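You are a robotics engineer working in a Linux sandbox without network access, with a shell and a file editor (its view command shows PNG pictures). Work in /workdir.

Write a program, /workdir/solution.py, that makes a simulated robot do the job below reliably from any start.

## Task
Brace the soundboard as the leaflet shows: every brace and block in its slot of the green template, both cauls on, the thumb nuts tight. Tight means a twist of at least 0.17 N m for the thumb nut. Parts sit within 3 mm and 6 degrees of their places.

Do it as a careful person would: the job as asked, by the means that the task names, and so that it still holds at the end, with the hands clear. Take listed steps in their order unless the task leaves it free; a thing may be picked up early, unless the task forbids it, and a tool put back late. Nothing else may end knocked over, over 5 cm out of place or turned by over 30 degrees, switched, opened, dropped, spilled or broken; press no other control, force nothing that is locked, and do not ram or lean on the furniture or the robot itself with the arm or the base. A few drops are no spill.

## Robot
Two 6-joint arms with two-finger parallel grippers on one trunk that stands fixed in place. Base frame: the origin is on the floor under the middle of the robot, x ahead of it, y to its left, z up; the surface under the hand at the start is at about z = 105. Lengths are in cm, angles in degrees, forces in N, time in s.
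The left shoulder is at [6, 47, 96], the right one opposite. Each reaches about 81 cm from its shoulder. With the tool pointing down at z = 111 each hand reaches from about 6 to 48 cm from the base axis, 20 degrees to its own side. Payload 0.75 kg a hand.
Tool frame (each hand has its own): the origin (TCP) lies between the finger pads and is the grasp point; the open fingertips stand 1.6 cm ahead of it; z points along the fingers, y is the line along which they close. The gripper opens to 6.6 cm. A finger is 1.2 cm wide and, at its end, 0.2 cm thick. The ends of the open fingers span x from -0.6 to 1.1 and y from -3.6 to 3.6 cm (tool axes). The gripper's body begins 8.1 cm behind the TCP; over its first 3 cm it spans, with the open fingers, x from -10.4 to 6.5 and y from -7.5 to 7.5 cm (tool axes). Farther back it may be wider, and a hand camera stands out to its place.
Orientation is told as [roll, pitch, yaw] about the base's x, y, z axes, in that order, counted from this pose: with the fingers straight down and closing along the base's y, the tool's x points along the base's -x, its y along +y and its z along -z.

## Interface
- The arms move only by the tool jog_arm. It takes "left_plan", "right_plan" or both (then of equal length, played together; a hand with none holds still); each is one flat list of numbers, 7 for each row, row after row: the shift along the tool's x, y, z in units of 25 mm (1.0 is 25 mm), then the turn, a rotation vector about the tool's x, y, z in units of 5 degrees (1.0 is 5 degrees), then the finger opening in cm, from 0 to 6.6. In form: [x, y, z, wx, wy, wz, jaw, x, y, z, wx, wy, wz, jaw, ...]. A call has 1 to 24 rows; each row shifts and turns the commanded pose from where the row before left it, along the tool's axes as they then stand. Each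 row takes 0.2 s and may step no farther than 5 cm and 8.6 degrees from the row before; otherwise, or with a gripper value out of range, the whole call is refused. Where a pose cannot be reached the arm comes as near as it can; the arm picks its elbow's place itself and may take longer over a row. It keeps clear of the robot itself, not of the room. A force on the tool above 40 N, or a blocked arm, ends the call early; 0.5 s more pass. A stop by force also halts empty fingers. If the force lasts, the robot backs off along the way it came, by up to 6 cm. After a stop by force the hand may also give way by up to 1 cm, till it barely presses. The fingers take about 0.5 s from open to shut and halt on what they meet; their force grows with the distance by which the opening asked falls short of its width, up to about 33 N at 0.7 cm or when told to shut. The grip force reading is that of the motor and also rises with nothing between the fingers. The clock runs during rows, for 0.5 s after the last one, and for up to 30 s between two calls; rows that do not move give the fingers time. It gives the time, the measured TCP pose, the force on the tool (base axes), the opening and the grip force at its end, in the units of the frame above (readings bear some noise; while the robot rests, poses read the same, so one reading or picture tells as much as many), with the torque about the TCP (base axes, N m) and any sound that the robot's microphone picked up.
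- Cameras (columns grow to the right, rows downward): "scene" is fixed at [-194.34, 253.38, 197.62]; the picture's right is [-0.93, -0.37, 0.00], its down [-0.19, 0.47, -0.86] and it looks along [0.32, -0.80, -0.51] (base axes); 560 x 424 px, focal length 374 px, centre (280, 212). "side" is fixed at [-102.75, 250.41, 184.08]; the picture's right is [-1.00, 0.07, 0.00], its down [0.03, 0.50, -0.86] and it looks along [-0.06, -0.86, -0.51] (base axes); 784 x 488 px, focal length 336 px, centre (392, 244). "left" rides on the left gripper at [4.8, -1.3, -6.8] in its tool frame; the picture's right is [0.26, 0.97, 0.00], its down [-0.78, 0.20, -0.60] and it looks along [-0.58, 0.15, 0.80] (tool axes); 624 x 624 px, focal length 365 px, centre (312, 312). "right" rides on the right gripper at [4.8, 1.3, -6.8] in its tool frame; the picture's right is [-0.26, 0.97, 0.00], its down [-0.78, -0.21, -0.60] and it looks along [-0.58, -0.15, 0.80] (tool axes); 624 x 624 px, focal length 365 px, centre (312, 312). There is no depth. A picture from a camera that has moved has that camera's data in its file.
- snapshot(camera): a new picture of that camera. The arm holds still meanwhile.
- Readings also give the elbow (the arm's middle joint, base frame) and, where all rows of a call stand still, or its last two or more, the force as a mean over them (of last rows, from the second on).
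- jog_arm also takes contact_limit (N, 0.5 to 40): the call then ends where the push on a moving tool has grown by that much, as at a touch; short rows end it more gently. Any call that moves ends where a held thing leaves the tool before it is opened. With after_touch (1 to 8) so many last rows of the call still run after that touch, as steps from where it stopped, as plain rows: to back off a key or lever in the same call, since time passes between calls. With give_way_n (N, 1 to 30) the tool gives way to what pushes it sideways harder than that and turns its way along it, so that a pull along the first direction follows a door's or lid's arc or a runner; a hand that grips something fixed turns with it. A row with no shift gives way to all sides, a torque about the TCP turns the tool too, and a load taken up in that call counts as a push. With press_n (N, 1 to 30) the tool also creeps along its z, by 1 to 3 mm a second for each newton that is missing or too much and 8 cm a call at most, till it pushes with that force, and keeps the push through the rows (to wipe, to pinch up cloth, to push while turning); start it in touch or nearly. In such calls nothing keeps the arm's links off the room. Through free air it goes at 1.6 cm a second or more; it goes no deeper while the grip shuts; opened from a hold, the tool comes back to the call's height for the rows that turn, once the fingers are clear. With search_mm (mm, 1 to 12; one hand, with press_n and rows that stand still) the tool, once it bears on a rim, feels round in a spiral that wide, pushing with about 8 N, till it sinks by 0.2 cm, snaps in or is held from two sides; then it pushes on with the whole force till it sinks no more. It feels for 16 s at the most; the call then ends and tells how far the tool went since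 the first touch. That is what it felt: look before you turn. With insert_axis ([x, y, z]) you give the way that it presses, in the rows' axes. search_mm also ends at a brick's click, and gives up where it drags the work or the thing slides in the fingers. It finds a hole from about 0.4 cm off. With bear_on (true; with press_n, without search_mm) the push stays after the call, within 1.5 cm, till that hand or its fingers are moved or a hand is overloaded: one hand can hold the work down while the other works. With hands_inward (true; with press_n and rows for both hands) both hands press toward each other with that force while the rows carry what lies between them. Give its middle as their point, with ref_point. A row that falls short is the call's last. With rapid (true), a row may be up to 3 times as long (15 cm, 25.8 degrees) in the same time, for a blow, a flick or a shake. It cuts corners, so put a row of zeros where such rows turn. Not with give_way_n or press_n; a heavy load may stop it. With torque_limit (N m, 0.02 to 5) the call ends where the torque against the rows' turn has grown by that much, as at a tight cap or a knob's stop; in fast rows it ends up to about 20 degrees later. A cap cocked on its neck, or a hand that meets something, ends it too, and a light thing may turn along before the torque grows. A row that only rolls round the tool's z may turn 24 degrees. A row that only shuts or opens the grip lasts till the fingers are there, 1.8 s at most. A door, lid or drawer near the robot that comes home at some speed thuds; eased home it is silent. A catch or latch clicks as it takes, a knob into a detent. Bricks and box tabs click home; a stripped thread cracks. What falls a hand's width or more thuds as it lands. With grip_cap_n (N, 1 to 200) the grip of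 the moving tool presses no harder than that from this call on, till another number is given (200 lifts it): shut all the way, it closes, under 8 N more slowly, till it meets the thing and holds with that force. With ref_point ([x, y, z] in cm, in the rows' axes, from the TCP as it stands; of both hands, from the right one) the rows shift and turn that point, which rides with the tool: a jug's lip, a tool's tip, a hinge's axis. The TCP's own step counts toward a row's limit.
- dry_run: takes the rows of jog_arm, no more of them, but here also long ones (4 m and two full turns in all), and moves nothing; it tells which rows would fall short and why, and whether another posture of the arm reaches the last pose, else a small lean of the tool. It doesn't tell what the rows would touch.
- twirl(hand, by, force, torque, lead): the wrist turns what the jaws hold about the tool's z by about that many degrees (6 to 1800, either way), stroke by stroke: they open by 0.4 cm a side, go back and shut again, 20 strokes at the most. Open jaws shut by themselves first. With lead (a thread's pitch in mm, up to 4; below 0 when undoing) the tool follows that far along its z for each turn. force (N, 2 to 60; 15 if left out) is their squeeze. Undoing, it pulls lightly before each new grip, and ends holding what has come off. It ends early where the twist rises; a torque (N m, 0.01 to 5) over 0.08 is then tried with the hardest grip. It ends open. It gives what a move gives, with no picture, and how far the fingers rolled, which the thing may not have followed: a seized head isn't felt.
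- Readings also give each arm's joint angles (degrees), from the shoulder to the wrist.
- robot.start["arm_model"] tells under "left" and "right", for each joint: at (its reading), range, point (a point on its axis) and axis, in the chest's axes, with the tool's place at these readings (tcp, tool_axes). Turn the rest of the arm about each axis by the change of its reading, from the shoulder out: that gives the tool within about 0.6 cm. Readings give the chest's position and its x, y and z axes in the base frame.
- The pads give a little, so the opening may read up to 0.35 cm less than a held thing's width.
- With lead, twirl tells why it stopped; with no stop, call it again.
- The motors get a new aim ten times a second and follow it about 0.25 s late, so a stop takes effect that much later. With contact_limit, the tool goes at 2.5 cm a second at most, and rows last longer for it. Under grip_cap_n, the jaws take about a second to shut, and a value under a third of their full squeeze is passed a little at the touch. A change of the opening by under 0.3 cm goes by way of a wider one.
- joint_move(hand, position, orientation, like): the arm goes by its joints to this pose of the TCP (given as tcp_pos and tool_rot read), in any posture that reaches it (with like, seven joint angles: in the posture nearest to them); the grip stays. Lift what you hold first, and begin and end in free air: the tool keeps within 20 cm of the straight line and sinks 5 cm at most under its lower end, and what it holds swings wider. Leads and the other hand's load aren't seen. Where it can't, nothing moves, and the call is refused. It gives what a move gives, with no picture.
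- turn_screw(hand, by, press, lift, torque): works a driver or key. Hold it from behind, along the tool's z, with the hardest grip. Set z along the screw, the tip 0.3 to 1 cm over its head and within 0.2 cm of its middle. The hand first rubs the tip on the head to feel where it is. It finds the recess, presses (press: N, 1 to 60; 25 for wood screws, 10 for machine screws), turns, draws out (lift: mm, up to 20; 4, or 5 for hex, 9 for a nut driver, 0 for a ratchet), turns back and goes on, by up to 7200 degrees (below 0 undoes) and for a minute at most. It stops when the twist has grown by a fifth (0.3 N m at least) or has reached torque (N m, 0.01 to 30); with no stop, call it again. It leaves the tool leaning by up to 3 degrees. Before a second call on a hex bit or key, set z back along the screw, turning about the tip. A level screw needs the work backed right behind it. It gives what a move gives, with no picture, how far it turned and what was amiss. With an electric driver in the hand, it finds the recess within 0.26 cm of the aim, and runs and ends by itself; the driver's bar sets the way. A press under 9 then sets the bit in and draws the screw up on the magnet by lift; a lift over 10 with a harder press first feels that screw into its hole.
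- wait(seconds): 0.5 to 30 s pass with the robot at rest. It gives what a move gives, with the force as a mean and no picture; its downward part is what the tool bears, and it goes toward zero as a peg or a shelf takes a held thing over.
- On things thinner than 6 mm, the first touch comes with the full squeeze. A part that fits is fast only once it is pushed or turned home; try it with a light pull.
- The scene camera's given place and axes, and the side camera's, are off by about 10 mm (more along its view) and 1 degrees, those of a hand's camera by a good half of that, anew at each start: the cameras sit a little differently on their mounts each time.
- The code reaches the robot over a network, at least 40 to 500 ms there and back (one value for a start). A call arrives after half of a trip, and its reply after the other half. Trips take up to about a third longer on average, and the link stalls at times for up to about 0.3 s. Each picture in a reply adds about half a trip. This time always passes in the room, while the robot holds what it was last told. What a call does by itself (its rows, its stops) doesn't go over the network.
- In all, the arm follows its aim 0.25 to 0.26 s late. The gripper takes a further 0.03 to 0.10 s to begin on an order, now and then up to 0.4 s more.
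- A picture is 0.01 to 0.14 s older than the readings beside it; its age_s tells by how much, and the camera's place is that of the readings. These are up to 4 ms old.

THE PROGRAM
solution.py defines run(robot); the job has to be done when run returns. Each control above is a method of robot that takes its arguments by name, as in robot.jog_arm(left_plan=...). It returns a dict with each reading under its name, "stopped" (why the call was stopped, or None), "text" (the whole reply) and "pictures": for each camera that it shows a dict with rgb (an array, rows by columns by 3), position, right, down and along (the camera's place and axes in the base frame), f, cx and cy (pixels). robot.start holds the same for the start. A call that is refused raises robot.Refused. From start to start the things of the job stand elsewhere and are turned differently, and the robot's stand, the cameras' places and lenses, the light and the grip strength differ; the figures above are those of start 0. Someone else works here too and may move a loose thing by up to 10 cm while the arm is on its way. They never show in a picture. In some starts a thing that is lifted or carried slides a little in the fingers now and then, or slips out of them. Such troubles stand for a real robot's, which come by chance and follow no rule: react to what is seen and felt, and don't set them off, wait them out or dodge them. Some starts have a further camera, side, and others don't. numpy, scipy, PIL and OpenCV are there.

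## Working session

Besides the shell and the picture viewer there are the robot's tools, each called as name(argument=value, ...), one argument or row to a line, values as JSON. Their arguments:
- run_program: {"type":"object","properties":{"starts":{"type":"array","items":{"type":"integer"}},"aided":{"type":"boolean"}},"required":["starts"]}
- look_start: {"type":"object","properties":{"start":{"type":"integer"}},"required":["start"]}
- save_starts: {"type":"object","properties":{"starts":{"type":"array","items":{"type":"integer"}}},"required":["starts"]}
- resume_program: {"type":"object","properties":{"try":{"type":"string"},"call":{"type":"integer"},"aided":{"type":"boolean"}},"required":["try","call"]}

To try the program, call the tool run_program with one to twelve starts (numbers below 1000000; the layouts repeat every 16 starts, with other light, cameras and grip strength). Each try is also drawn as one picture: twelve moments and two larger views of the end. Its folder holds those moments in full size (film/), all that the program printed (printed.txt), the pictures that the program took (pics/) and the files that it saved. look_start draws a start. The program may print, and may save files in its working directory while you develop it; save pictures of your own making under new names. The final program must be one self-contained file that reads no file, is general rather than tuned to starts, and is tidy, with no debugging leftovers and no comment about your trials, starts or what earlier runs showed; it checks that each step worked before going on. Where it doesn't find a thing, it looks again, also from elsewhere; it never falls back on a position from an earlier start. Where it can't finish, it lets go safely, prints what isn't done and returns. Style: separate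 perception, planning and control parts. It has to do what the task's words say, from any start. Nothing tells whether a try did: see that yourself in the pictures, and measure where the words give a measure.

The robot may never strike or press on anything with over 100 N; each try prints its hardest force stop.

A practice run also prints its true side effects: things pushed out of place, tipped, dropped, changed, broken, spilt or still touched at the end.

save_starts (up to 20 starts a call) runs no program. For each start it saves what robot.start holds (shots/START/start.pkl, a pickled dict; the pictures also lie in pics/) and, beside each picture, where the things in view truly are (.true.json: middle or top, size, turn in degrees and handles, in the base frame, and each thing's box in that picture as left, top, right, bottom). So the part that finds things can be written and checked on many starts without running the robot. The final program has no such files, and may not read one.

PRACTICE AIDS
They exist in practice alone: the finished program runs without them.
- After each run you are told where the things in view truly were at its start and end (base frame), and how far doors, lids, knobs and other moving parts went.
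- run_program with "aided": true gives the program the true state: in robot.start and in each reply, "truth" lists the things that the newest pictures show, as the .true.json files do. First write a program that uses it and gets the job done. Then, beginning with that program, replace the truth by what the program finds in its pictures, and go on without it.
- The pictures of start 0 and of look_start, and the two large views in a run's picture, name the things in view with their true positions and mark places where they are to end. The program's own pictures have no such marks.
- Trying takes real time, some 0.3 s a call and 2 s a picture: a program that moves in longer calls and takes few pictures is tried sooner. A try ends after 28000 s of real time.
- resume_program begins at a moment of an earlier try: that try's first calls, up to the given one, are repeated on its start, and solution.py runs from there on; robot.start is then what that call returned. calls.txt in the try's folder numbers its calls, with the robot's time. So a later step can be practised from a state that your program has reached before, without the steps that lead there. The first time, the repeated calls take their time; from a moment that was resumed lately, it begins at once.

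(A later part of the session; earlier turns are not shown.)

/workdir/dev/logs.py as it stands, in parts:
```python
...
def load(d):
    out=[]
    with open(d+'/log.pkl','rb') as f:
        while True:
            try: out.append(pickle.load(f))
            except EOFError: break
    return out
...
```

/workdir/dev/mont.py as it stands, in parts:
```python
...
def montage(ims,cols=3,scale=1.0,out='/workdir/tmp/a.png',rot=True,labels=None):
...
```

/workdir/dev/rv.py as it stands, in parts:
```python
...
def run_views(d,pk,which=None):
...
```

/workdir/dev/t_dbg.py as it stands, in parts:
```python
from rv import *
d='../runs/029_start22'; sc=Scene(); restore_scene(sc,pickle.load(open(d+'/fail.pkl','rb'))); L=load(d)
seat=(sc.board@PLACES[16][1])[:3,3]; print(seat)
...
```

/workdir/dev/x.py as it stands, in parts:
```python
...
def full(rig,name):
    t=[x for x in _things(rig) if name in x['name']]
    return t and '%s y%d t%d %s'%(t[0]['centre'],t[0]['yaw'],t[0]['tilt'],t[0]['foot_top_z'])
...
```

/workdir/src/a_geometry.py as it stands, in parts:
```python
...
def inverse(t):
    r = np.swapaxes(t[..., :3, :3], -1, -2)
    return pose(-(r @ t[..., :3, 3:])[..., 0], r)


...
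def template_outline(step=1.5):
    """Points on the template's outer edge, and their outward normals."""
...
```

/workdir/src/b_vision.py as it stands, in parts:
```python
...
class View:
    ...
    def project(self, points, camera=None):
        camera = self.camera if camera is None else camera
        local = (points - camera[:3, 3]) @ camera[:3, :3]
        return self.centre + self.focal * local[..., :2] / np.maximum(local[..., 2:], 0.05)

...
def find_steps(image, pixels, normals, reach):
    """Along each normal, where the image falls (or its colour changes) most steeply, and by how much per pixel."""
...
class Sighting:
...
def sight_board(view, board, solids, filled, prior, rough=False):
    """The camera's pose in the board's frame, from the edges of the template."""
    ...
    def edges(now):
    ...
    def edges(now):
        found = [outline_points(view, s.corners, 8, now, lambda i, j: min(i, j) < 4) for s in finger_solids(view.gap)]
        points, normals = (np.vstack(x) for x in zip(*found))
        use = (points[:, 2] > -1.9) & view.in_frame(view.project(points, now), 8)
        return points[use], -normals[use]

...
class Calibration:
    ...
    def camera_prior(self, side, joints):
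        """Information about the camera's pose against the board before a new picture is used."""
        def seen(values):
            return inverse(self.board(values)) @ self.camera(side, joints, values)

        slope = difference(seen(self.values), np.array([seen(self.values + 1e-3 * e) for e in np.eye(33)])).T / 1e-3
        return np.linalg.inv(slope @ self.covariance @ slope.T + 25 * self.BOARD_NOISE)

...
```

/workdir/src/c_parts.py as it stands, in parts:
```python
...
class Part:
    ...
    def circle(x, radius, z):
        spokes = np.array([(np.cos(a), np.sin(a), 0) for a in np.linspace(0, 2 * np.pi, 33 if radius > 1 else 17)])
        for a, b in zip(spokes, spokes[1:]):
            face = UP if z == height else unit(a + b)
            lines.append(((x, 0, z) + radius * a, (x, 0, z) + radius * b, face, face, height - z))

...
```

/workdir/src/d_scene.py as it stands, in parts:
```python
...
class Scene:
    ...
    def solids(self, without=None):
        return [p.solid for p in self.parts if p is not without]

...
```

```bash
cd /workdir && cat solution.py dev/core.py dev/x.py dev/edit.sh dev/ed.py dev/rv.py dev/logs.py dev/lint.py
```

```text
import sys; sys.path.insert(0,'/workdir/dev')
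exec(open('/workdir/dev/core.py').read()); exec(open('/workdir/dev/x.py').read())
def run(robot):
    r=Log(robot); rig=Job(r); guard(rig,7,2300)
    try: rig.brace()
    except (Setback,Abort) as e: say('FATAL',e); dump(rig,'fail')
    print('end',clock(rig),len([p for p in rig.scene.parts if p.placed]),sum(p.tight for p in rig.scene.parts))
import glob as _g
for _f in sorted(_g.glob('/workdir/src/*.py')): exec(compile(open(_f).read(),_f,'exec'))
np.set_printoptions(precision=2,suppress=True,linewidth=170)
"""experiment helpers, exec'd after core"""
import pickle,time,os
from explib import Log
_out=open('notes.txt','a')
def say(*a):
    print(*a,file=_out); _out.flush()
_snap=Arm.snapshot
VIEWS=[]
def _s(self):
    v=_snap(self); VIEWS.append(v); return v
Arm.snapshot=_s
_send=Arm.send
LAG=[]
def _sd(self,commands,**o):
    k=self.command_known; q0=self.joints
    r=_send(self,commands,**o)
    LAG.append((self.side,k and r,self.rising.copy(),q0,self.joints,backward(self.side,self.command)[0],self.aim,self.force,self.gap))
    if self.stopped: say('STOP',self.side,self.stopped)
    elif k and not self.command_known: say('SHORT',self.side,[l[:200] for l in self.robot.last['text'].split('\n') if 'reach' in l or 'touch' in l or 'press' in l or 'sank' in l])
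    return r
Arm.send=_sd
def ncalls(rig): return rig.arms['left'].robot.n
def dump(rig,name):
    sc=rig.scene; c=sc.calibration
    d=dict(before=c.before,cal=(c.values,c.board_guess,c.covariance,[(s.side,s.joints,s.camera,s.covariance,s.on_board) for s in c.sightings]),
      parts=[{**p.__dict__,'kind':p.kind.name} for p in sc.parts],scene={k:v for k,v in sc.__dict__.items() if k not in('calibration','parts')},
      arms={s:{k:v for k,v in a.__dict__.items() if k not in('robot','calibration')} for s,a in rig.arms.items()},lag=LAG,
      views=[(v.side,v.joints,v.gap,v.focal) for v in VIEWS],call=ncalls(rig))
    pickle.dump(d,open(name+'.pkl','wb')); say('DUMP',name,'call',ncalls(rig),'clock',rig.arms['left'].robot.last['clock'])
def restore_scene(sc,d):
    c=sc.calibration; c.values,c.board_guess,c.covariance,S=d['cal']; c.sightings=[Sighting(*s) for s in S]
    K={k.name:k for k in KINDS}; sc.parts=[]
    for p in d['parts']:
        q=Part(K[p['kind']],p['pose']); p.pop('placed',0); q.__dict__.update({**p,'kind':K[p['kind']]}); sc.parts.append(q)
    sc.__dict__.update(d['scene'])
    if 'before' in d: c.before=d['before']
    else: sc.home=sc.board; sc.counts={k:3 for k in sc.counts}
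def restore(rig,f):
    d=pickle.load(open(f,'rb')); restore_scene(rig.scene,d)
    for s,a in rig.arms.items():
        a.__dict__.update(d['arms'][s])
        if a.trim.shape!=(6,): a.trim=np.zeros(6)
    rig.arms['left'].robot.n=d['call']
def f6(a): return ' '.join('%.2f'%x for x in a)
def slot_pose(sc,n):
    k,x,y,yaw=SLOTS[n]; return sc.board@flat_pose(x,y,FLOOR_Z,yaw)
def orient(p):
    if p.notch_votes<0: p.pose=p.pose@HALF_TURN; p.notch_votes*=-1
def truth(rig,part):
    t=[x for x in rig.arms['left'].robot.truth if x['name']==part.kind.name]
    t=min(t,key=lambda x:np.linalg.norm(np.array(x['centre'])-part.centre),default=None)
    return t and (t['centre'],t['yaw'],t['tilt'],t['foot_top_z'])
def clock(rig): return rig.arms['left'].robot.last['clock']
_dump,_restore=dump,restore
def dump(rig,name):
    _dump(rig,name); d=pickle.load(open(name+'.pkl','rb'))
    d['loads']={s:l and (rig.scene.parts.index(l.part),l.grasp.__dict__,l.hold) for s,l in rig.loads.items()}
    pickle.dump(d,open(name+'.pkl','wb'))
def restore(rig,f):
    _restore(rig,f); d=pickle.load(open(f,'rb'))
    for s,l in d.get('loads',{}).items(): rig.loads[s]=l and Load(rig.scene.parts[l[0]],Grasp(**l[1]),l[2])
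def gdesc(g):
    T=g.held; return '(u%.0f l%.0f'%(carry(T,(PAD_X,0,TIP_Z))[0],np.degrees(np.arccos(min(1,-T[2,2]))))+(' r%d'%g.roll if g.roll else '')+')'
def _things(rig): return rig.arms['left'].robot.last.get('truth') or []
def live(rig,part):
    t=[x for x in (rig.arms['left'].robot.truth+_things(rig)) if part.kind.name in x['name']]
    t=min(t[::-1],key=lambda x:np.linalg.norm(np.array(x['centre'])-part.centre),default=None)
    return t and (t['centre'],t['yaw'],t['tilt'])
def true_offset(rig,part):
    T=rig.arms['left'].robot.truth; b=[x for x in T if 'board' in x['name']]; t=[x for x in T if part.kind.name in x['name']]
    if not t: return None
    t=min(t,key=lambda x:np.linalg.norm(np.array(x['centre'])-part.centre))
    s='foot %.1f tilt %d'%(t['foot_top_z'][0],t['tilt'])
    return s
def board_truth(rig):
    b=[x for x in _things(rig) if 'board' in x['name']]
    return b and (b[0]['centre'],b[0]['yaw'],b[0]['foot_top_z'][0])
def live(rig,part):
    T=rig.arms['left'].robot.truth; l=[x for x in rig.loads.values() if x and x.part is part]
    c=carry([rig.arms[s].tool@x.hold for s,x in rig.loads.items() if x and x.part is part][0],(0,0,part.kind.size[2]/2)) if l else part.centre
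    t=[x for x in _things(rig) if part.kind.name in x['name']]
    t=min(t,key=lambda x:np.linalg.norm(np.array(x['centre'])-c),default=None)
    return t and np.linalg.norm(np.array(t['centre'])-c)<4 and 'T %.1f/%d'%(t['foot_top_z'][0],t['tilt'])
def full(rig,name):
    t=[x for x in _things(rig) if name in x['name']]
    return t and '%s y%d t%d %s'%(t[0]['centre'],t[0]['yaw'],t[0]['tilt'],t[0]['foot_top_z'])
def seen(rig,side,goal):
    l=rig.loads[side]; v=rig.look(side); k=l.part.kind; g=v.tool@l.hold
    f=search_part(k,g,v,IN_PADS,(.5,.4,4),sunk=True); f=fit_part(k,f,[v],(),range(6),np.array([.3,.04,.15,.4,2,.3]),sunk=True)
    return f and f6(difference(goal,f.pose))+' a%.2f'%f.agreement
class Abort(Exception): pass
def guard(rig,setbacks,limit):
    rec=rig.recover; n=[0]; look=rig.look
    def r(t):
        n[0]+=1; dump(rig,'s%d'%n[0])
        if n[0]>setbacks: raise Abort('too many setbacks')
        return rec(t)
    def l(side):
        if clock(rig)>limit: raise Abort('clock')
        v=look(side); say('  pic',ncalls(rig)); return v
    rig.recover=r; rig.look=l
#!/bin/bash
# usage: dev/edit.sh <<'E' ... E   (python with rep/cut), then lint
cd /workdir/dev; (echo "from ed import *"; cat) > /workdir/dev/_e.py; python _e.py && python lint.py $1
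"""rep(file letter, old, new): exactly one match. cut(letter, from, to, new): replaces the span"""
import glob
def _p(f): return glob.glob('/workdir/src/%s_*.py'%f)[0]
def rep(f,old,new,n=1):
    s=open(_p(f)).read(); assert s.count(old)==n,(f,s.count(old),old[:70]); open(_p(f),'w').write(s.replace(old,new))
def cut(f,a,b,new):
    s=open(_p(f)).read(); assert s.count(a)==1,(f,s.count(a),a); i=s.index(a); j=len(s) if b is None else s.index(b,i+1); open(_p(f),'w').write(s[:i]+new+s[j:])
"""views of a finished run, located with a dumped calibration"""
from off import *
from mont import *
import pickle,glob,os
_c=os.getcwd(); os.chdir('/workdir/tmp'); exec(open('/workdir/dev/x.py').read()); os.chdir(_c)
def run_views(d,pk,which=None):
    sc=Scene(); restore_scene(sc,pickle.load(open(d+'/'+pk+'.pkl','rb')))
    files=sorted(glob.glob(d+'/pics/*.png'),key=lambda f:int(os.path.basename(f).split('_')[0])); snaps=[]; last=None
    for n,k,a in load(d):
        if 'clock' in a: last=a
        if n=='snapshot': snaps.append((k['camera'],dict(a['pictures'][k['camera']]),last))
    V=[]
    for i,((side,p,last),f) in enumerate(zip(snaps,files[-len(snaps):])):
        if which is not None and i not in which and i-len(snaps) not in which: continue
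        p['file']=f; v=mkview(side,p,last); sc.locate(v); v.file=f; V.append(v)
    return sc,V
def draw(v,kind,at,im=None,col=(255,0,0),k=1,**kw):
    im=cv2.resize(v.rgb[:,:,::-1],None,fx=k,fy=k,interpolation=cv2.INTER_CUBIC) if im is None else im
    pts=part_edges(v,kind,at,**kw)[0]
    for q in v.project(carry(at,pts)): cv2.circle(im,tuple(np.round(q*k-.5).astype(int)),1,col,-1)
    return im
def crop(im,c,h,k=1):
    x,y=np.round(np.array(c)*k).astype(int); h=int(h*k); im=cv2.copyMakeBorder(im,h,h,h,h,0); x=np.clip(x,0,im.shape[1]-2*h); y=np.clip(y,0,im.shape[0]-2*h)
    return im[y:y+2*h,x:x+2*h]
import off as _o; _o.say=lambda *a:print(*a); _o.f6=f6
import pickle, numpy as np, cv2, glob, os
def load(d):
    out=[]
    with open(d+'/log.pkl','rb') as f:
        while True:
            try: out.append(pickle.load(f))
            except EOFError: break
    return out
def shots(d):
    """list of (side, picture dict with rgb, last reading, index)"""
    log=load(d); out=[]; last=None
    files=sorted(glob.glob(d+'/pics/*.png'),key=lambda f:int(os.path.basename(f).split('_')[0]))
    files=[f for f in files if not os.path.basename(f).startswith('000')]
    i=0
    for n,k,a in log:
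        if 'clock' in a: last=a
        if n=='snapshot':
            c=k['camera']; p=dict(a['pictures'][c]); p['file']=files[i]; i+=1
            out.append((c,p,last,a.get('truth')))
    return out
def rgb(p): return cv2.imread(p['file'])[:,:,::-1].copy()
def things(d):
    o={}
    for n,k,a in load(d):
        t=a.get('truth')
        if t is None: continue
        for x in (t['things'] if isinstance(t,dict) else t): o[(x['name'],tuple(x['centre']))]=x
    return list(o.values())
"""undefined and unused global names in solution.py (after exec)"""
import runpy,os,builtins,dis,types,sys
os.chdir('/workdir/tmp'); g=runpy.run_path('/workdir/solution.py'); seen=set(); used=set(); attrs=set()
def walk(c):
    for i in dis.get_instructions(c):
        if i.opname in('LOAD_GLOBAL',):
            used.add(i.argval)
            if i.argval not in g and not hasattr(builtins,i.argval): print('UNDEFINED',i.argval,c.co_name)
        if i.opname=='LOAD_NAME': used.add(i.argval)
        if i.opname in('LOAD_ATTR','LOAD_METHOD'): attrs.add(i.argval)
    for k in c.co_consts:
        if isinstance(k,types.CodeType): walk(k)
import glob
for f in sorted(glob.glob('/workdir/src/*.py'))+['/workdir/solution.py']: walk(compile(open(f).read(),f,'exec'))
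import re
src=''.join(open(f).read() for f in sorted(glob.glob('/workdir/src/*.py')))
defs=set(re.findall(r'def (\w+)',src))|set(re.findall(r'self\.(\w+)(?:, [\w., ]+)? = ',src))|set(re.findall(r', self\.(\w+)',src))|set(re.findall(r'^    (\w+)(?::| =)',src,re.M))
for a in set(re.findall(r'(?:self|arm|scene)\.(\w+)',src)):
    if a not in defs: print('NO ATTR',a)
if len(sys.argv)>1: print('unused',[n for n in re.findall(r'^\s*def (\w+)',src,re.M)+re.findall(r'^([A-Z_]+)\b',src,re.M) if n not in used and n not in attrs and n[:2]!='__'])
print('ok')
for a in set(re.findall(r'rig\.(\w+)',open('/workdir/solution.py').read()+open('/workdir/dev/x.py').read())):
    if a not in defs: print('NO RIG ATTR',a)
```

```bash
cd /workdir && cat dev/off.py dev/mont.py; ls runs/029_start22 | head -50; grep -c "board None" runs/029_start22/notes.txt; grep -c "  board " runs/029_start22/notes.txt; sed -n 60,130p runs/029_start22/notes.txt | cut -c1-170
```

```text
import sys,time
from logs import *
exec(open('/workdir/dev/core.py').read())
def mkview(side,p,last):
    p=dict(p); p['rgb']=rgb(p)
    cam=pose(np.array(p['position']),Rotation.from_matrix(np.array([p['right'],p['down'],p['along']]).T).as_matrix())
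    return View(side,p,backward(side,cam@inverse(camera_mount(side)))[0],last[side+'_finger_gap'])
def calibrate(d,order=None,verbose=True):
    S=shots(d); cal=Calibration(); first=True; V=[]; nf={s:0 for s in SIDES}; o=[]
    for i in order or range(len(S)):
        side,p,last,tr=S[i]; v=mkview(side,p,last); V.append(v); v.i=i
        v.locate(cal.camera(side,v.joints),cal.mount(side))
        f=None
        if v.gap>1.4 and (nf[side]<4 or v.gap<6):
            f=sight_fingers(v,cal.mount(side),nf[side]==0)
            if f: cal.add(f); nf[side]+=1
            v.locate(cal.camera(side,v.joints),cal.mount(side))
        if first:
            b=spot_board(v); first=b is None
            if first: continue
            cal.board_guess=b
        prior=cal.camera_prior(side,v.joints); sd=np.sqrt(np.diag(np.linalg.inv(prior)))
        s=sight_board(v,cal.board(),[],[],prior,sd[3:].max()>.5)
        if s:
            e=difference(inverse(cal.board())@v.camera,s.camera); cal.add(s); o.append('%d:%.2f/%.2f'%(i,np.linalg.norm(e[:3]),np.linalg.norm(e[3:])))
        else: o.append('%d:-'%i)
    for v in V: v.locate(cal.camera(v.side,v.joints),cal.mount(v.side))
    if verbose:
        print(d[-12:],' '.join(o),nf); b=cal.board(); print('  board',b[:2,3],round(yaw_of(b),2),'rms',np.sqrt(np.mean((cal.left*2.5)**2)).round(2))
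        if verbose>1:
            for s in SIDES: print('  ',cal.errors(s))
    return cal,V
import pickle,os
LAY=pickle.load(open('/workdir/dev/layouts.pkl','rb'))
def rund(s): return '../runs/%s_start%d'%('004' if s<8 else '007',s)
def survey(s):
    f='../tmp/cal%d.pkl'%s
    if not os.path.exists(f):
        cal,V=calibrate(rund(s),[3,4,2,9,10,8,0,1,6,7]); pickle.dump((cal.values,cal.board_guess,cal.covariance),open(f,'wb'))
    cal=Calibration(); cal.values,cal.board_guess,cal.covariance=pickle.load(open(f,'rb'))
    V=[mkview(side,p,last) for side,p,last,tr in shots(rund(s))]
    for v in V: v.locate(cal.camera(v.side,v.joints),cal.mount(v.side))
    return cal,V
def true_parts(s,cal,T=None):
    T=T or LAY[s]; b=[t for t in LAY[s] if t['name']=='bracing board']; c=b[0]['centre'] if b else [50,2]
    M=cal.board()@inverse(flat_pose(c[0],c[1]+.5,0,0)); out=[]
    for t in T:
        k=[k for k in KINDS if k.name in t['name']]
        if k: out.append((k[0],M@flat_pose(*t['centre'][:2],80,t['yaw']+(90 if k[0].family=='block' else 0))))
    return out
def silhouette(v,solid):
    m=np.zeros(v.rgb.shape[:2],'u1'); cv2.fillConvexPoly(m,cv2.convexHull(np.round((v.project(solid.corners)-.5)*8).astype('i4')),1,shift=3); return m
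import cv2, numpy as np
def montage(ims,cols=3,scale=1.0,out='/workdir/tmp/a.png',rot=True,labels=None):
    o=[]
    for i,im in enumerate(ims):
        if isinstance(im,str): im=cv2.imread(im)
        if rot: im=cv2.rotate(im,cv2.ROTATE_180)
        if scale!=1: im=cv2.resize(im,None,fx=scale,fy=scale,interpolation=cv2.INTER_AREA if scale<1 else cv2.INTER_CUBIC)
        im=np.ascontiguousarray(im)
        cv2.putText(im,str(labels[i] if labels is not None else i),(3,14),0,0.5,(0,255,255),1,cv2.LINE_AA)
        o.append(im)
    while len(o)%cols: o.append(o[0]*0)
    cv2.imwrite(out,np.vstack([np.hstack(o[i:i+cols]) for i in range(0,len(o),cols)]))
calls.txt
drawn.pkl
fail.pkl
film
film.png
log.pkl
notes.txt
p0.pkl
p1.pkl
p10.pkl
p11.pkl
p12.pkl
p13.pkl
p14.pkl
p15.pkl
p17.pkl
p2.pkl
p3.pkl
p4.pkl
p5.pkl
p6.pkl
p7.pkl
p8.pkl
p9.pkl
pics
printed.txt
s1.pkl
s2.pkl
s3.pkl
s4.pkl
s5.pkl
s6.pkl
s7.pkl
solution.py
survey.pkl
96
155
 carry lower cross brace 42.84 19.18 83.50 l(u0 l10) t 131.1
  board 0.08 0.03 0.08 -0.05 -0.19 -0.21 
  pic 81
  track ('-0.00 -0.02 0.01', '0.06 0.00 0.04', '0.96')
  pick miss -0.04 -0.04 0.01 gap 0.77 after -0.05 -0.07 0.10
  board 0.03 -0.07 -0.02 -0.26 -0.05 -0.00 
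  pic 87
  hold [-0.01 -0.00 0.03 0.00 0.21 0.16 | 0.97] [-0.02 -0.01 0.04 0.01 0.24 0.16 | 0.96]
   work7 -0.00 0.17 0.34 0.27 0.14 0.26 [-1.2  2.6  7.4] T 82.7/1
   hover -0.00 0.41 -0.20 0.15 0.23 0.30
   hover -0.09 -0.43 -0.18 -0.05 0.20 0.06
   hover -0.12 0.24 -0.19 -0.04 0.11 0.16
   sway (0.25, 0.3, 0) 0.4
   work23 -0.02 -0.07 -0.02 0.16 0.43 -0.10 [ 5.1 -4.9  6.6] T 82.3/0
  board 0.07 -0.08 0.04 -0.01 -0.01 0.06 
  pic 99
  inplace 1 -0.01 0.00 0.08 0.37 0.17 0.21 rise 0.13 doubt 0.06 a 0.97
  confirm 0.13 TRUE foot 82.3 tilt 0
DUMP p0 call 99 clock 162.4
  board 0.02 0.01 -0.04 0.03 -0.07 0.01 
  pic 101
  board None 
  pic 103
  votes -1.00
 carry upper cross brace 53.28 39.79 80.80 l(u0 l5)>r(u4 l25) t 171.2
  board None 
  pic 105
  track ('-0.21 -0.00 0.00', '0.05 0.00 0.05', '0.97')
  pick miss -0.03 -0.11 -0.02 gap 0.78 after -0.07 -0.13 -0.01
  board 0.05 -0.07 0.01 -0.11 -0.04 -0.07 
  pic 112
  hold [-0.03 -0.01 -0.04 -0.09 0.11 0.02 | 0.97] [-0.07 -0.02 -0.04 -0.30 0.11 0.03 | 0.94]
   work7 0.18 -0.14 0.07 -0.12 -0.15 -0.47 [ 6.  -7.4 12.1] T 82.7/0
  board -0.03 -0.03 -0.06 0.06 0.06 -0.06 
  pic 119
  track ('-0.02 0.10 -0.01', '0.03 0.01 0.06', '1.00')
  votes 1.00
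 carry upper cross brace 39.84 5.64 83.50 r(u4 l25) t 198.9
  board 0.02 -0.02 0.03 -0.10 -0.05 -0.17 
  pic 121
  track ('-0.09 -0.01 0.05', '0.09 0.00 0.04', '1.00')
  pick miss 0.01 -0.01 -0.10 gap 0.78 after 0.01 -0.01 -0.12
  board None 
  pic 129
  hold [0.07 0.03 -0.08 -0.14 -0.59 -0.10 | 0.85] [0.12 0.06 -0.15 -0.14 -1.03 -0.27 | 0.86]
   work7 0.14 -0.11 1.43 -0.46 -0.23 -0.32 [-3.4 -3.5  5.6] T 83.8/1
   hover 0.12 -0.61 -0.06 -0.40 0.07 -0.00
   hover -0.06 0.13 -0.07 -0.13 0.19 -0.03
   sway (0.25, 0.3, 0) 0.0
   work23 0.23 0.05 1.19 -0.18 -0.59 -0.08 [2.  3.2 4.3] T 83.4/1
   work16 0.01 0.32 0.69 0.09 -0.40 -0.42 [-4.2 -6.3  7.1] T 82.7/2
   work16 -0.06 0.28 0.66 -0.02 -0.11 -0.30 [-8.1 -8.6 10.8] T 82.7/2
   work16 0.09 0.18 0.56 -0.65 -0.25 -0.92 [2.5 3.9 3.2] T 82.3/4
   work16 0.19 0.12 0.51 -0.46 -0.55 -0.79 [-2.8 -1.6  1.3] T 82.3/4
  board None 
  pic 140
  hold [0.06 -0.00 0.24 -0.55 -0.11 -0.87 | 0.27] [-0.12 0.02 0.64 -0.21 8.64 -0.30 | 0.94]
   work7 0.23 0.18 1.27 -0.20 -0.62 -0.37 [2.9 3.  6.8] T 83.3/3
   hover 0.91 0.79 -0.52 0.53 -1.65 -0.69
   hover 0.97 0.73 -0.59 0.28 -2.13 -0.41
   hover 0.87 0.69 -0.56 0.26 -1.84 -0.34
   sway (0.35, 0.3, 0.8) 0.4
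SHORT right ['right hand out of reach, approached as far as the arm can: row 1 (row 1: joint 2 at its end (1 is at the shoulder); short by 1.3 cm and 1.0 degrees)']
   work23 0.66 -0.88 1.28 -0.24 -1.03 1.25 [ 1.3  2.6 -0.7] T 82.9/7
   work16 0.85 -0.58 1.36 -0.49 -0.57 0.41 [4.9 6.4 4.7] T 82.7/6
   work16 1.09 -0.83 1.29 -0.44 -1.46 0.68 [-7.9 -9.2  0.6] T 82.8/5
   work16 1.10 -0.17 0.60 -0.45 -1.66 -0.16 [ 9.1 12.4  4.6] T 82.7/2
   work16 0.52 -0.18 0.74 -0.63 -0.12 -0.78 [6.  6.9 3.1] T 82.7/2
  board -0.01 0.00 -0.03 0.19 -0.02 -0.04 
  pic 153
  hold [-0.02 0.02 0.32 0.18 -0.34 -0.83 | 0.58] [-0.28 -0.03 0.43 0.32 5.86 0.13 | 0.84]
```

```bash
cd /workdir/dev && cat > t_board.py <<'E'
from rv import *
import sys,off
d='../runs/029_start22'
log=load(d); calls=[i for i,(n,k,a) in enumerate(log) if n=='snapshot']
res=[]; ims=[]
for pk,nxt in (('p0','p1'),('p3','p4'),('p8','p9'),('p12','p13'),('p14','p15')):
    a=pickle.load(open(d+'/'+pk+'.pkl','rb')); b=pickle.load(open(d+'/'+nxt+'.pkl','rb'))
    i0,i1=len(a['views']),len(b['views'])
    sc,V=run_views(d,nxt,range(i0,i1))
    for v in V:
        board=sc.board; filled=[p.slot for p in sc.parts if p.slot is not None]
        cam=inverse(board)@v.camera
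        info={}
        import off as o
        orig=o.fit_camera
        def fc(view,camera,edges,image,reaches,prior,least):
            pts,nr=edges(camera); info['n']=len(pts)
            if len(pts)>3:
                found,st=find_steps(image,view.project(pts,camera),nr,2.5); res=((view.project(pts,camera)-found)*nr).sum(1)
                info.update(clear=int((st>5).sum()),px=view.project(pts,camera),st=st,res=res)
            r=orig(view,camera,edges,image,reaches,prior,least); info['ok']=r is not None
            return r
        o.fit_camera=fc
        s=o.sight_board(v,board,sc.solids(),filled,sc.calibration.camera_prior(v.side,v.joints))
        o.fit_camera=orig
        print(pk,os.path.basename(v.file),'n',info['n'],'clear',info.get('clear'),info['ok'])
        if not info['ok'] and info['n']>=40 and len(ims)<6:
            im=v.rgb[:,:,::-1].copy()
            for p,s_,r in zip(info['px'],info['st'],info['res']): cv2.circle(im,tuple(np.round(p-.5).astype(int)),2,(0,0,255) if s_<=5 else (255,0,0) if abs(r)>1.2 else (0,255,255),-1)
            ims.append(im)
if ims: montage(ims,3,0.8)
E
python t_board.py
```

```text
p0 124_left.png n 69 clear 66 True
p0 126_left.png n 0 clear None False
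p0 129_left.png n 0 clear None False
p0 137_left.png n 55 clear 46 True
p0 145_right.png n 535 clear 486 True
p0 147_right.png n 53 clear 40 True
p0 156_right.png n 37 clear 32 False
p0 169_right.png n 34 clear 32 False
p0 184_right.png n 49 clear 36 True
p0 197_right.png n 46 clear 41 False
p0 213_right.png n 30 clear 0 False
p0 220_right.png n 486 clear 439 True
p0 224_right.png n 416 clear 379 True
p0 227_right.png n 120 clear 84 True
p0 238_right.png n 497 clear 442 True
p0 241_right.png n 400 clear 358 True
p0 244_right.png n 129 clear 98 True
p0 252_right.png n 29 clear 23 False
p0 265_right.png n 35 clear 26 False
p0 276_right.png n 35 clear 30 False
p0 292_right.png n 220 clear 214 True
p3 357_left.png n 0 clear None False
p3 359_left.png n 0 clear None False
p3 365_left.png n 17 clear 9 False
p3 373_right.png n 208 clear 195 True
p3 375_right.png n 65 clear 50 True
p3 383_right.png n 45 clear 42 True
p3 394_right.png n 49 clear 45 True
p3 410_right.png n 54 clear 51 True
p8 506_right.png n 0 clear None False
p8 508_right.png n 0 clear None False
p8 516_right.png n 0 clear None False
p8 527_right.png n 63 clear 63 True
p12 674_right.png n 32 clear 31 False
p12 677_right.png n 0 clear None False
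p12 685_right.png n 0 clear None False
p12 693_right.png n 70 clear 70 True
p14 716_right.png n 49 clear 19 False
p14 718_right.png n 15 clear 4 False
p14 725_right.png n 25 clear 9 False
p14 732_right.png n 49 clear 18 False
p14 736_left.png n 24 clear 5 False
p14 777_left.png n 19 clear 1 False
p14 832_left.png n 17 clear 5 False
p14 861_left.png n 101 clear 73 True
p14 863_left.png n 29 clear 11 False
p14 899_left.png n 102 clear 99 True
p14 902_left.png n 34 clear 30 False
p14 917_left.png n 95 clear 93 True
p14 920_left.png n 39 clear 31 False
```

```bash
cd /workdir/dev && python -c "
from mont import *
d='../runs/029_start22/pics/'
montage([d+f for f in ('516_right.png','527_right.png','383_right.png','685_right.png','732_right.png','777_left.png')],3,0.7,labels=[516,527,383,685,732,777])"
```

```text
(no output)
```

View /workdir/tmp/a.png

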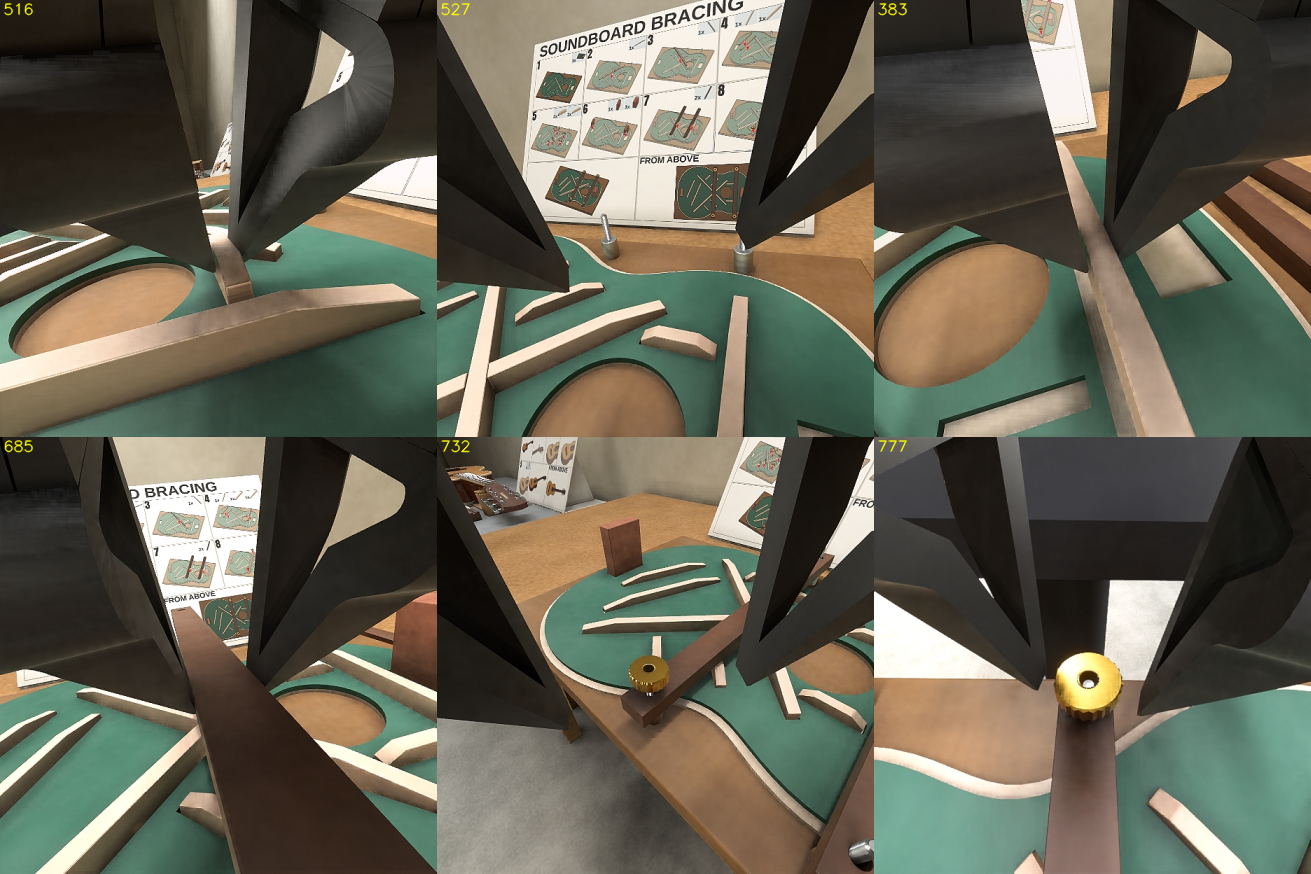

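```bash
cd /workdir && cp -r src tmp/src_ctx5 && dev/edit.sh <<'E'
rep('a','''    points, normals = template_outline()
    points, normals, owner = [points], [-normals], [np.full(len(points), -1)]
''','''    points, normals = template_outline(1.0)
    spokes = rot(2, np.arange(0, 360, 5))[:, :2, 0]
    points, normals = [points, SOUND_HOLE[:2] + SOUND_HOLE[2] * spokes], [-normals, spokes]
    owner = [np.full(len(points[0]) + len(spokes), -1)]
''')
rep('b','''    flat, inward = flat[free], np.c_[inward[free], np.zeros(free.sum())]
''','''    flat, inward, in_slot = flat[free], np.c_[inward[free], np.zeros(free.sum())], owner[free] >= 0
''')
rep('b','''& (hidden_width < 0.6)''','''& (hidden_width * in_slot < 0.6)''')
E
cd dev && cat > t_board.py <<'E'
from rv import *
import sys,off as o
d='../runs/029_start22'
ims=[]; H=[]; O=[]
for pk,nxt in (('p0','p1'),('p3','p4'),('p8','p9'),('p12','p13')):
    a=pickle.load(open(d+'/'+pk+'.pkl','rb')); b=pickle.load(open(d+'/'+nxt+'.pkl','rb'))
    i0,i1=len(a['views']),len(b['views'])
    sc,V=run_views(d,nxt,range(i0,i1)); out=[]
    for v in V:
        board=sc.board; filled=[p.slot for p in sc.parts if p.slot is not None]
        info={}; orig=o.fit_camera
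        def fc(view,camera,edges,image,reaches,prior,least):
            r=orig(view,camera,edges,image,reaches,prior,least); info['ok']=r is not None
            camera=r[0] if r else camera
            pts,nr=edges(camera); info['n']=len(pts)
            if len(pts)>3:
                found,st=find_steps(image,view.project(pts,camera),nr,3); res=((view.project(pts,camera)-found)*nr).sum(1)
                info.update(clear=int((st>5).sum()),px=view.project(pts,camera),st=st,res=res,inl=int(((st>5)&(np.abs(res)<.7)).sum()))
                if r:
                    h=np.abs(np.linalg.norm(pts[:,:2]-(0,-9),axis=1)-3.58)<.01; dist=np.linalg.norm(pts-camera[:3,3],axis=1)
                    H.extend(zip((res*dist/365)[h&(st>5)],pts[h&(st>5),2]))
            return r
        o.fit_camera=fc
        s=o.sight_board(v,board,sc.solids(),filled,sc.calibration.camera_prior(v.side,v.joints))
        o.fit_camera=orig
        out.append('%s:%d/%s/%s%s'%(os.path.basename(v.file)[:3],info['n'],info.get('clear'),info.get('inl'),'' if info['ok'] else '!'))
        if not info['ok'] and info['n']>=40 and len(ims)<6:
            im=v.rgb[:,:,::-1].copy()
            for p,s_,r in zip(info['px'],info['st'],info['res']): cv2.circle(im,tuple(np.round(p-.5).astype(int)),2,(0,0,255) if s_<=5 else (255,0,0) if abs(r)>1.2 else (0,255,255),-1)
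            ims.append(im)
    print(' '.join(out))
H=np.array(H)
for m in (H[:,1]>82.5,H[:,1]<82.5): print(m.sum(),np.percentile(H[m,0],[10,50,90]).round(3))
if ims: montage(ims,3,0.7)
E
python t_board.py
```

```text
ok
124:79/78/78 126:0/None/None! 129:0/None/None! 137:62/55/55 145:663/646/617 147:89/83/69 156:83/75/63 169:79/74/68 184:81/80/64 197:81/72/54 213:37/5/1! 220:609/576/525 224:561/528/492 227:184/155/133 238:621/581/537 241:541/506/477 244:198/167/134 252:87/68/62 265:98/73/67 276:93/72/65 292:272/266/239
357:0/None/None! 359:0/None/None! 365:32/17/3! 373:317/306/267 375:105/90/67 383:84/80/64 394:92/92/71 410:134/130/119
506:0/None/None! 508:0/None/None! 516:39/37/7! 527:128/128/127
674:69/69/64 677:0/None/None! 685:64/41/16! 693:172/161/138
434 [-0.06  0.01  0.08]
545 [-0.01  0.    0.04]
```

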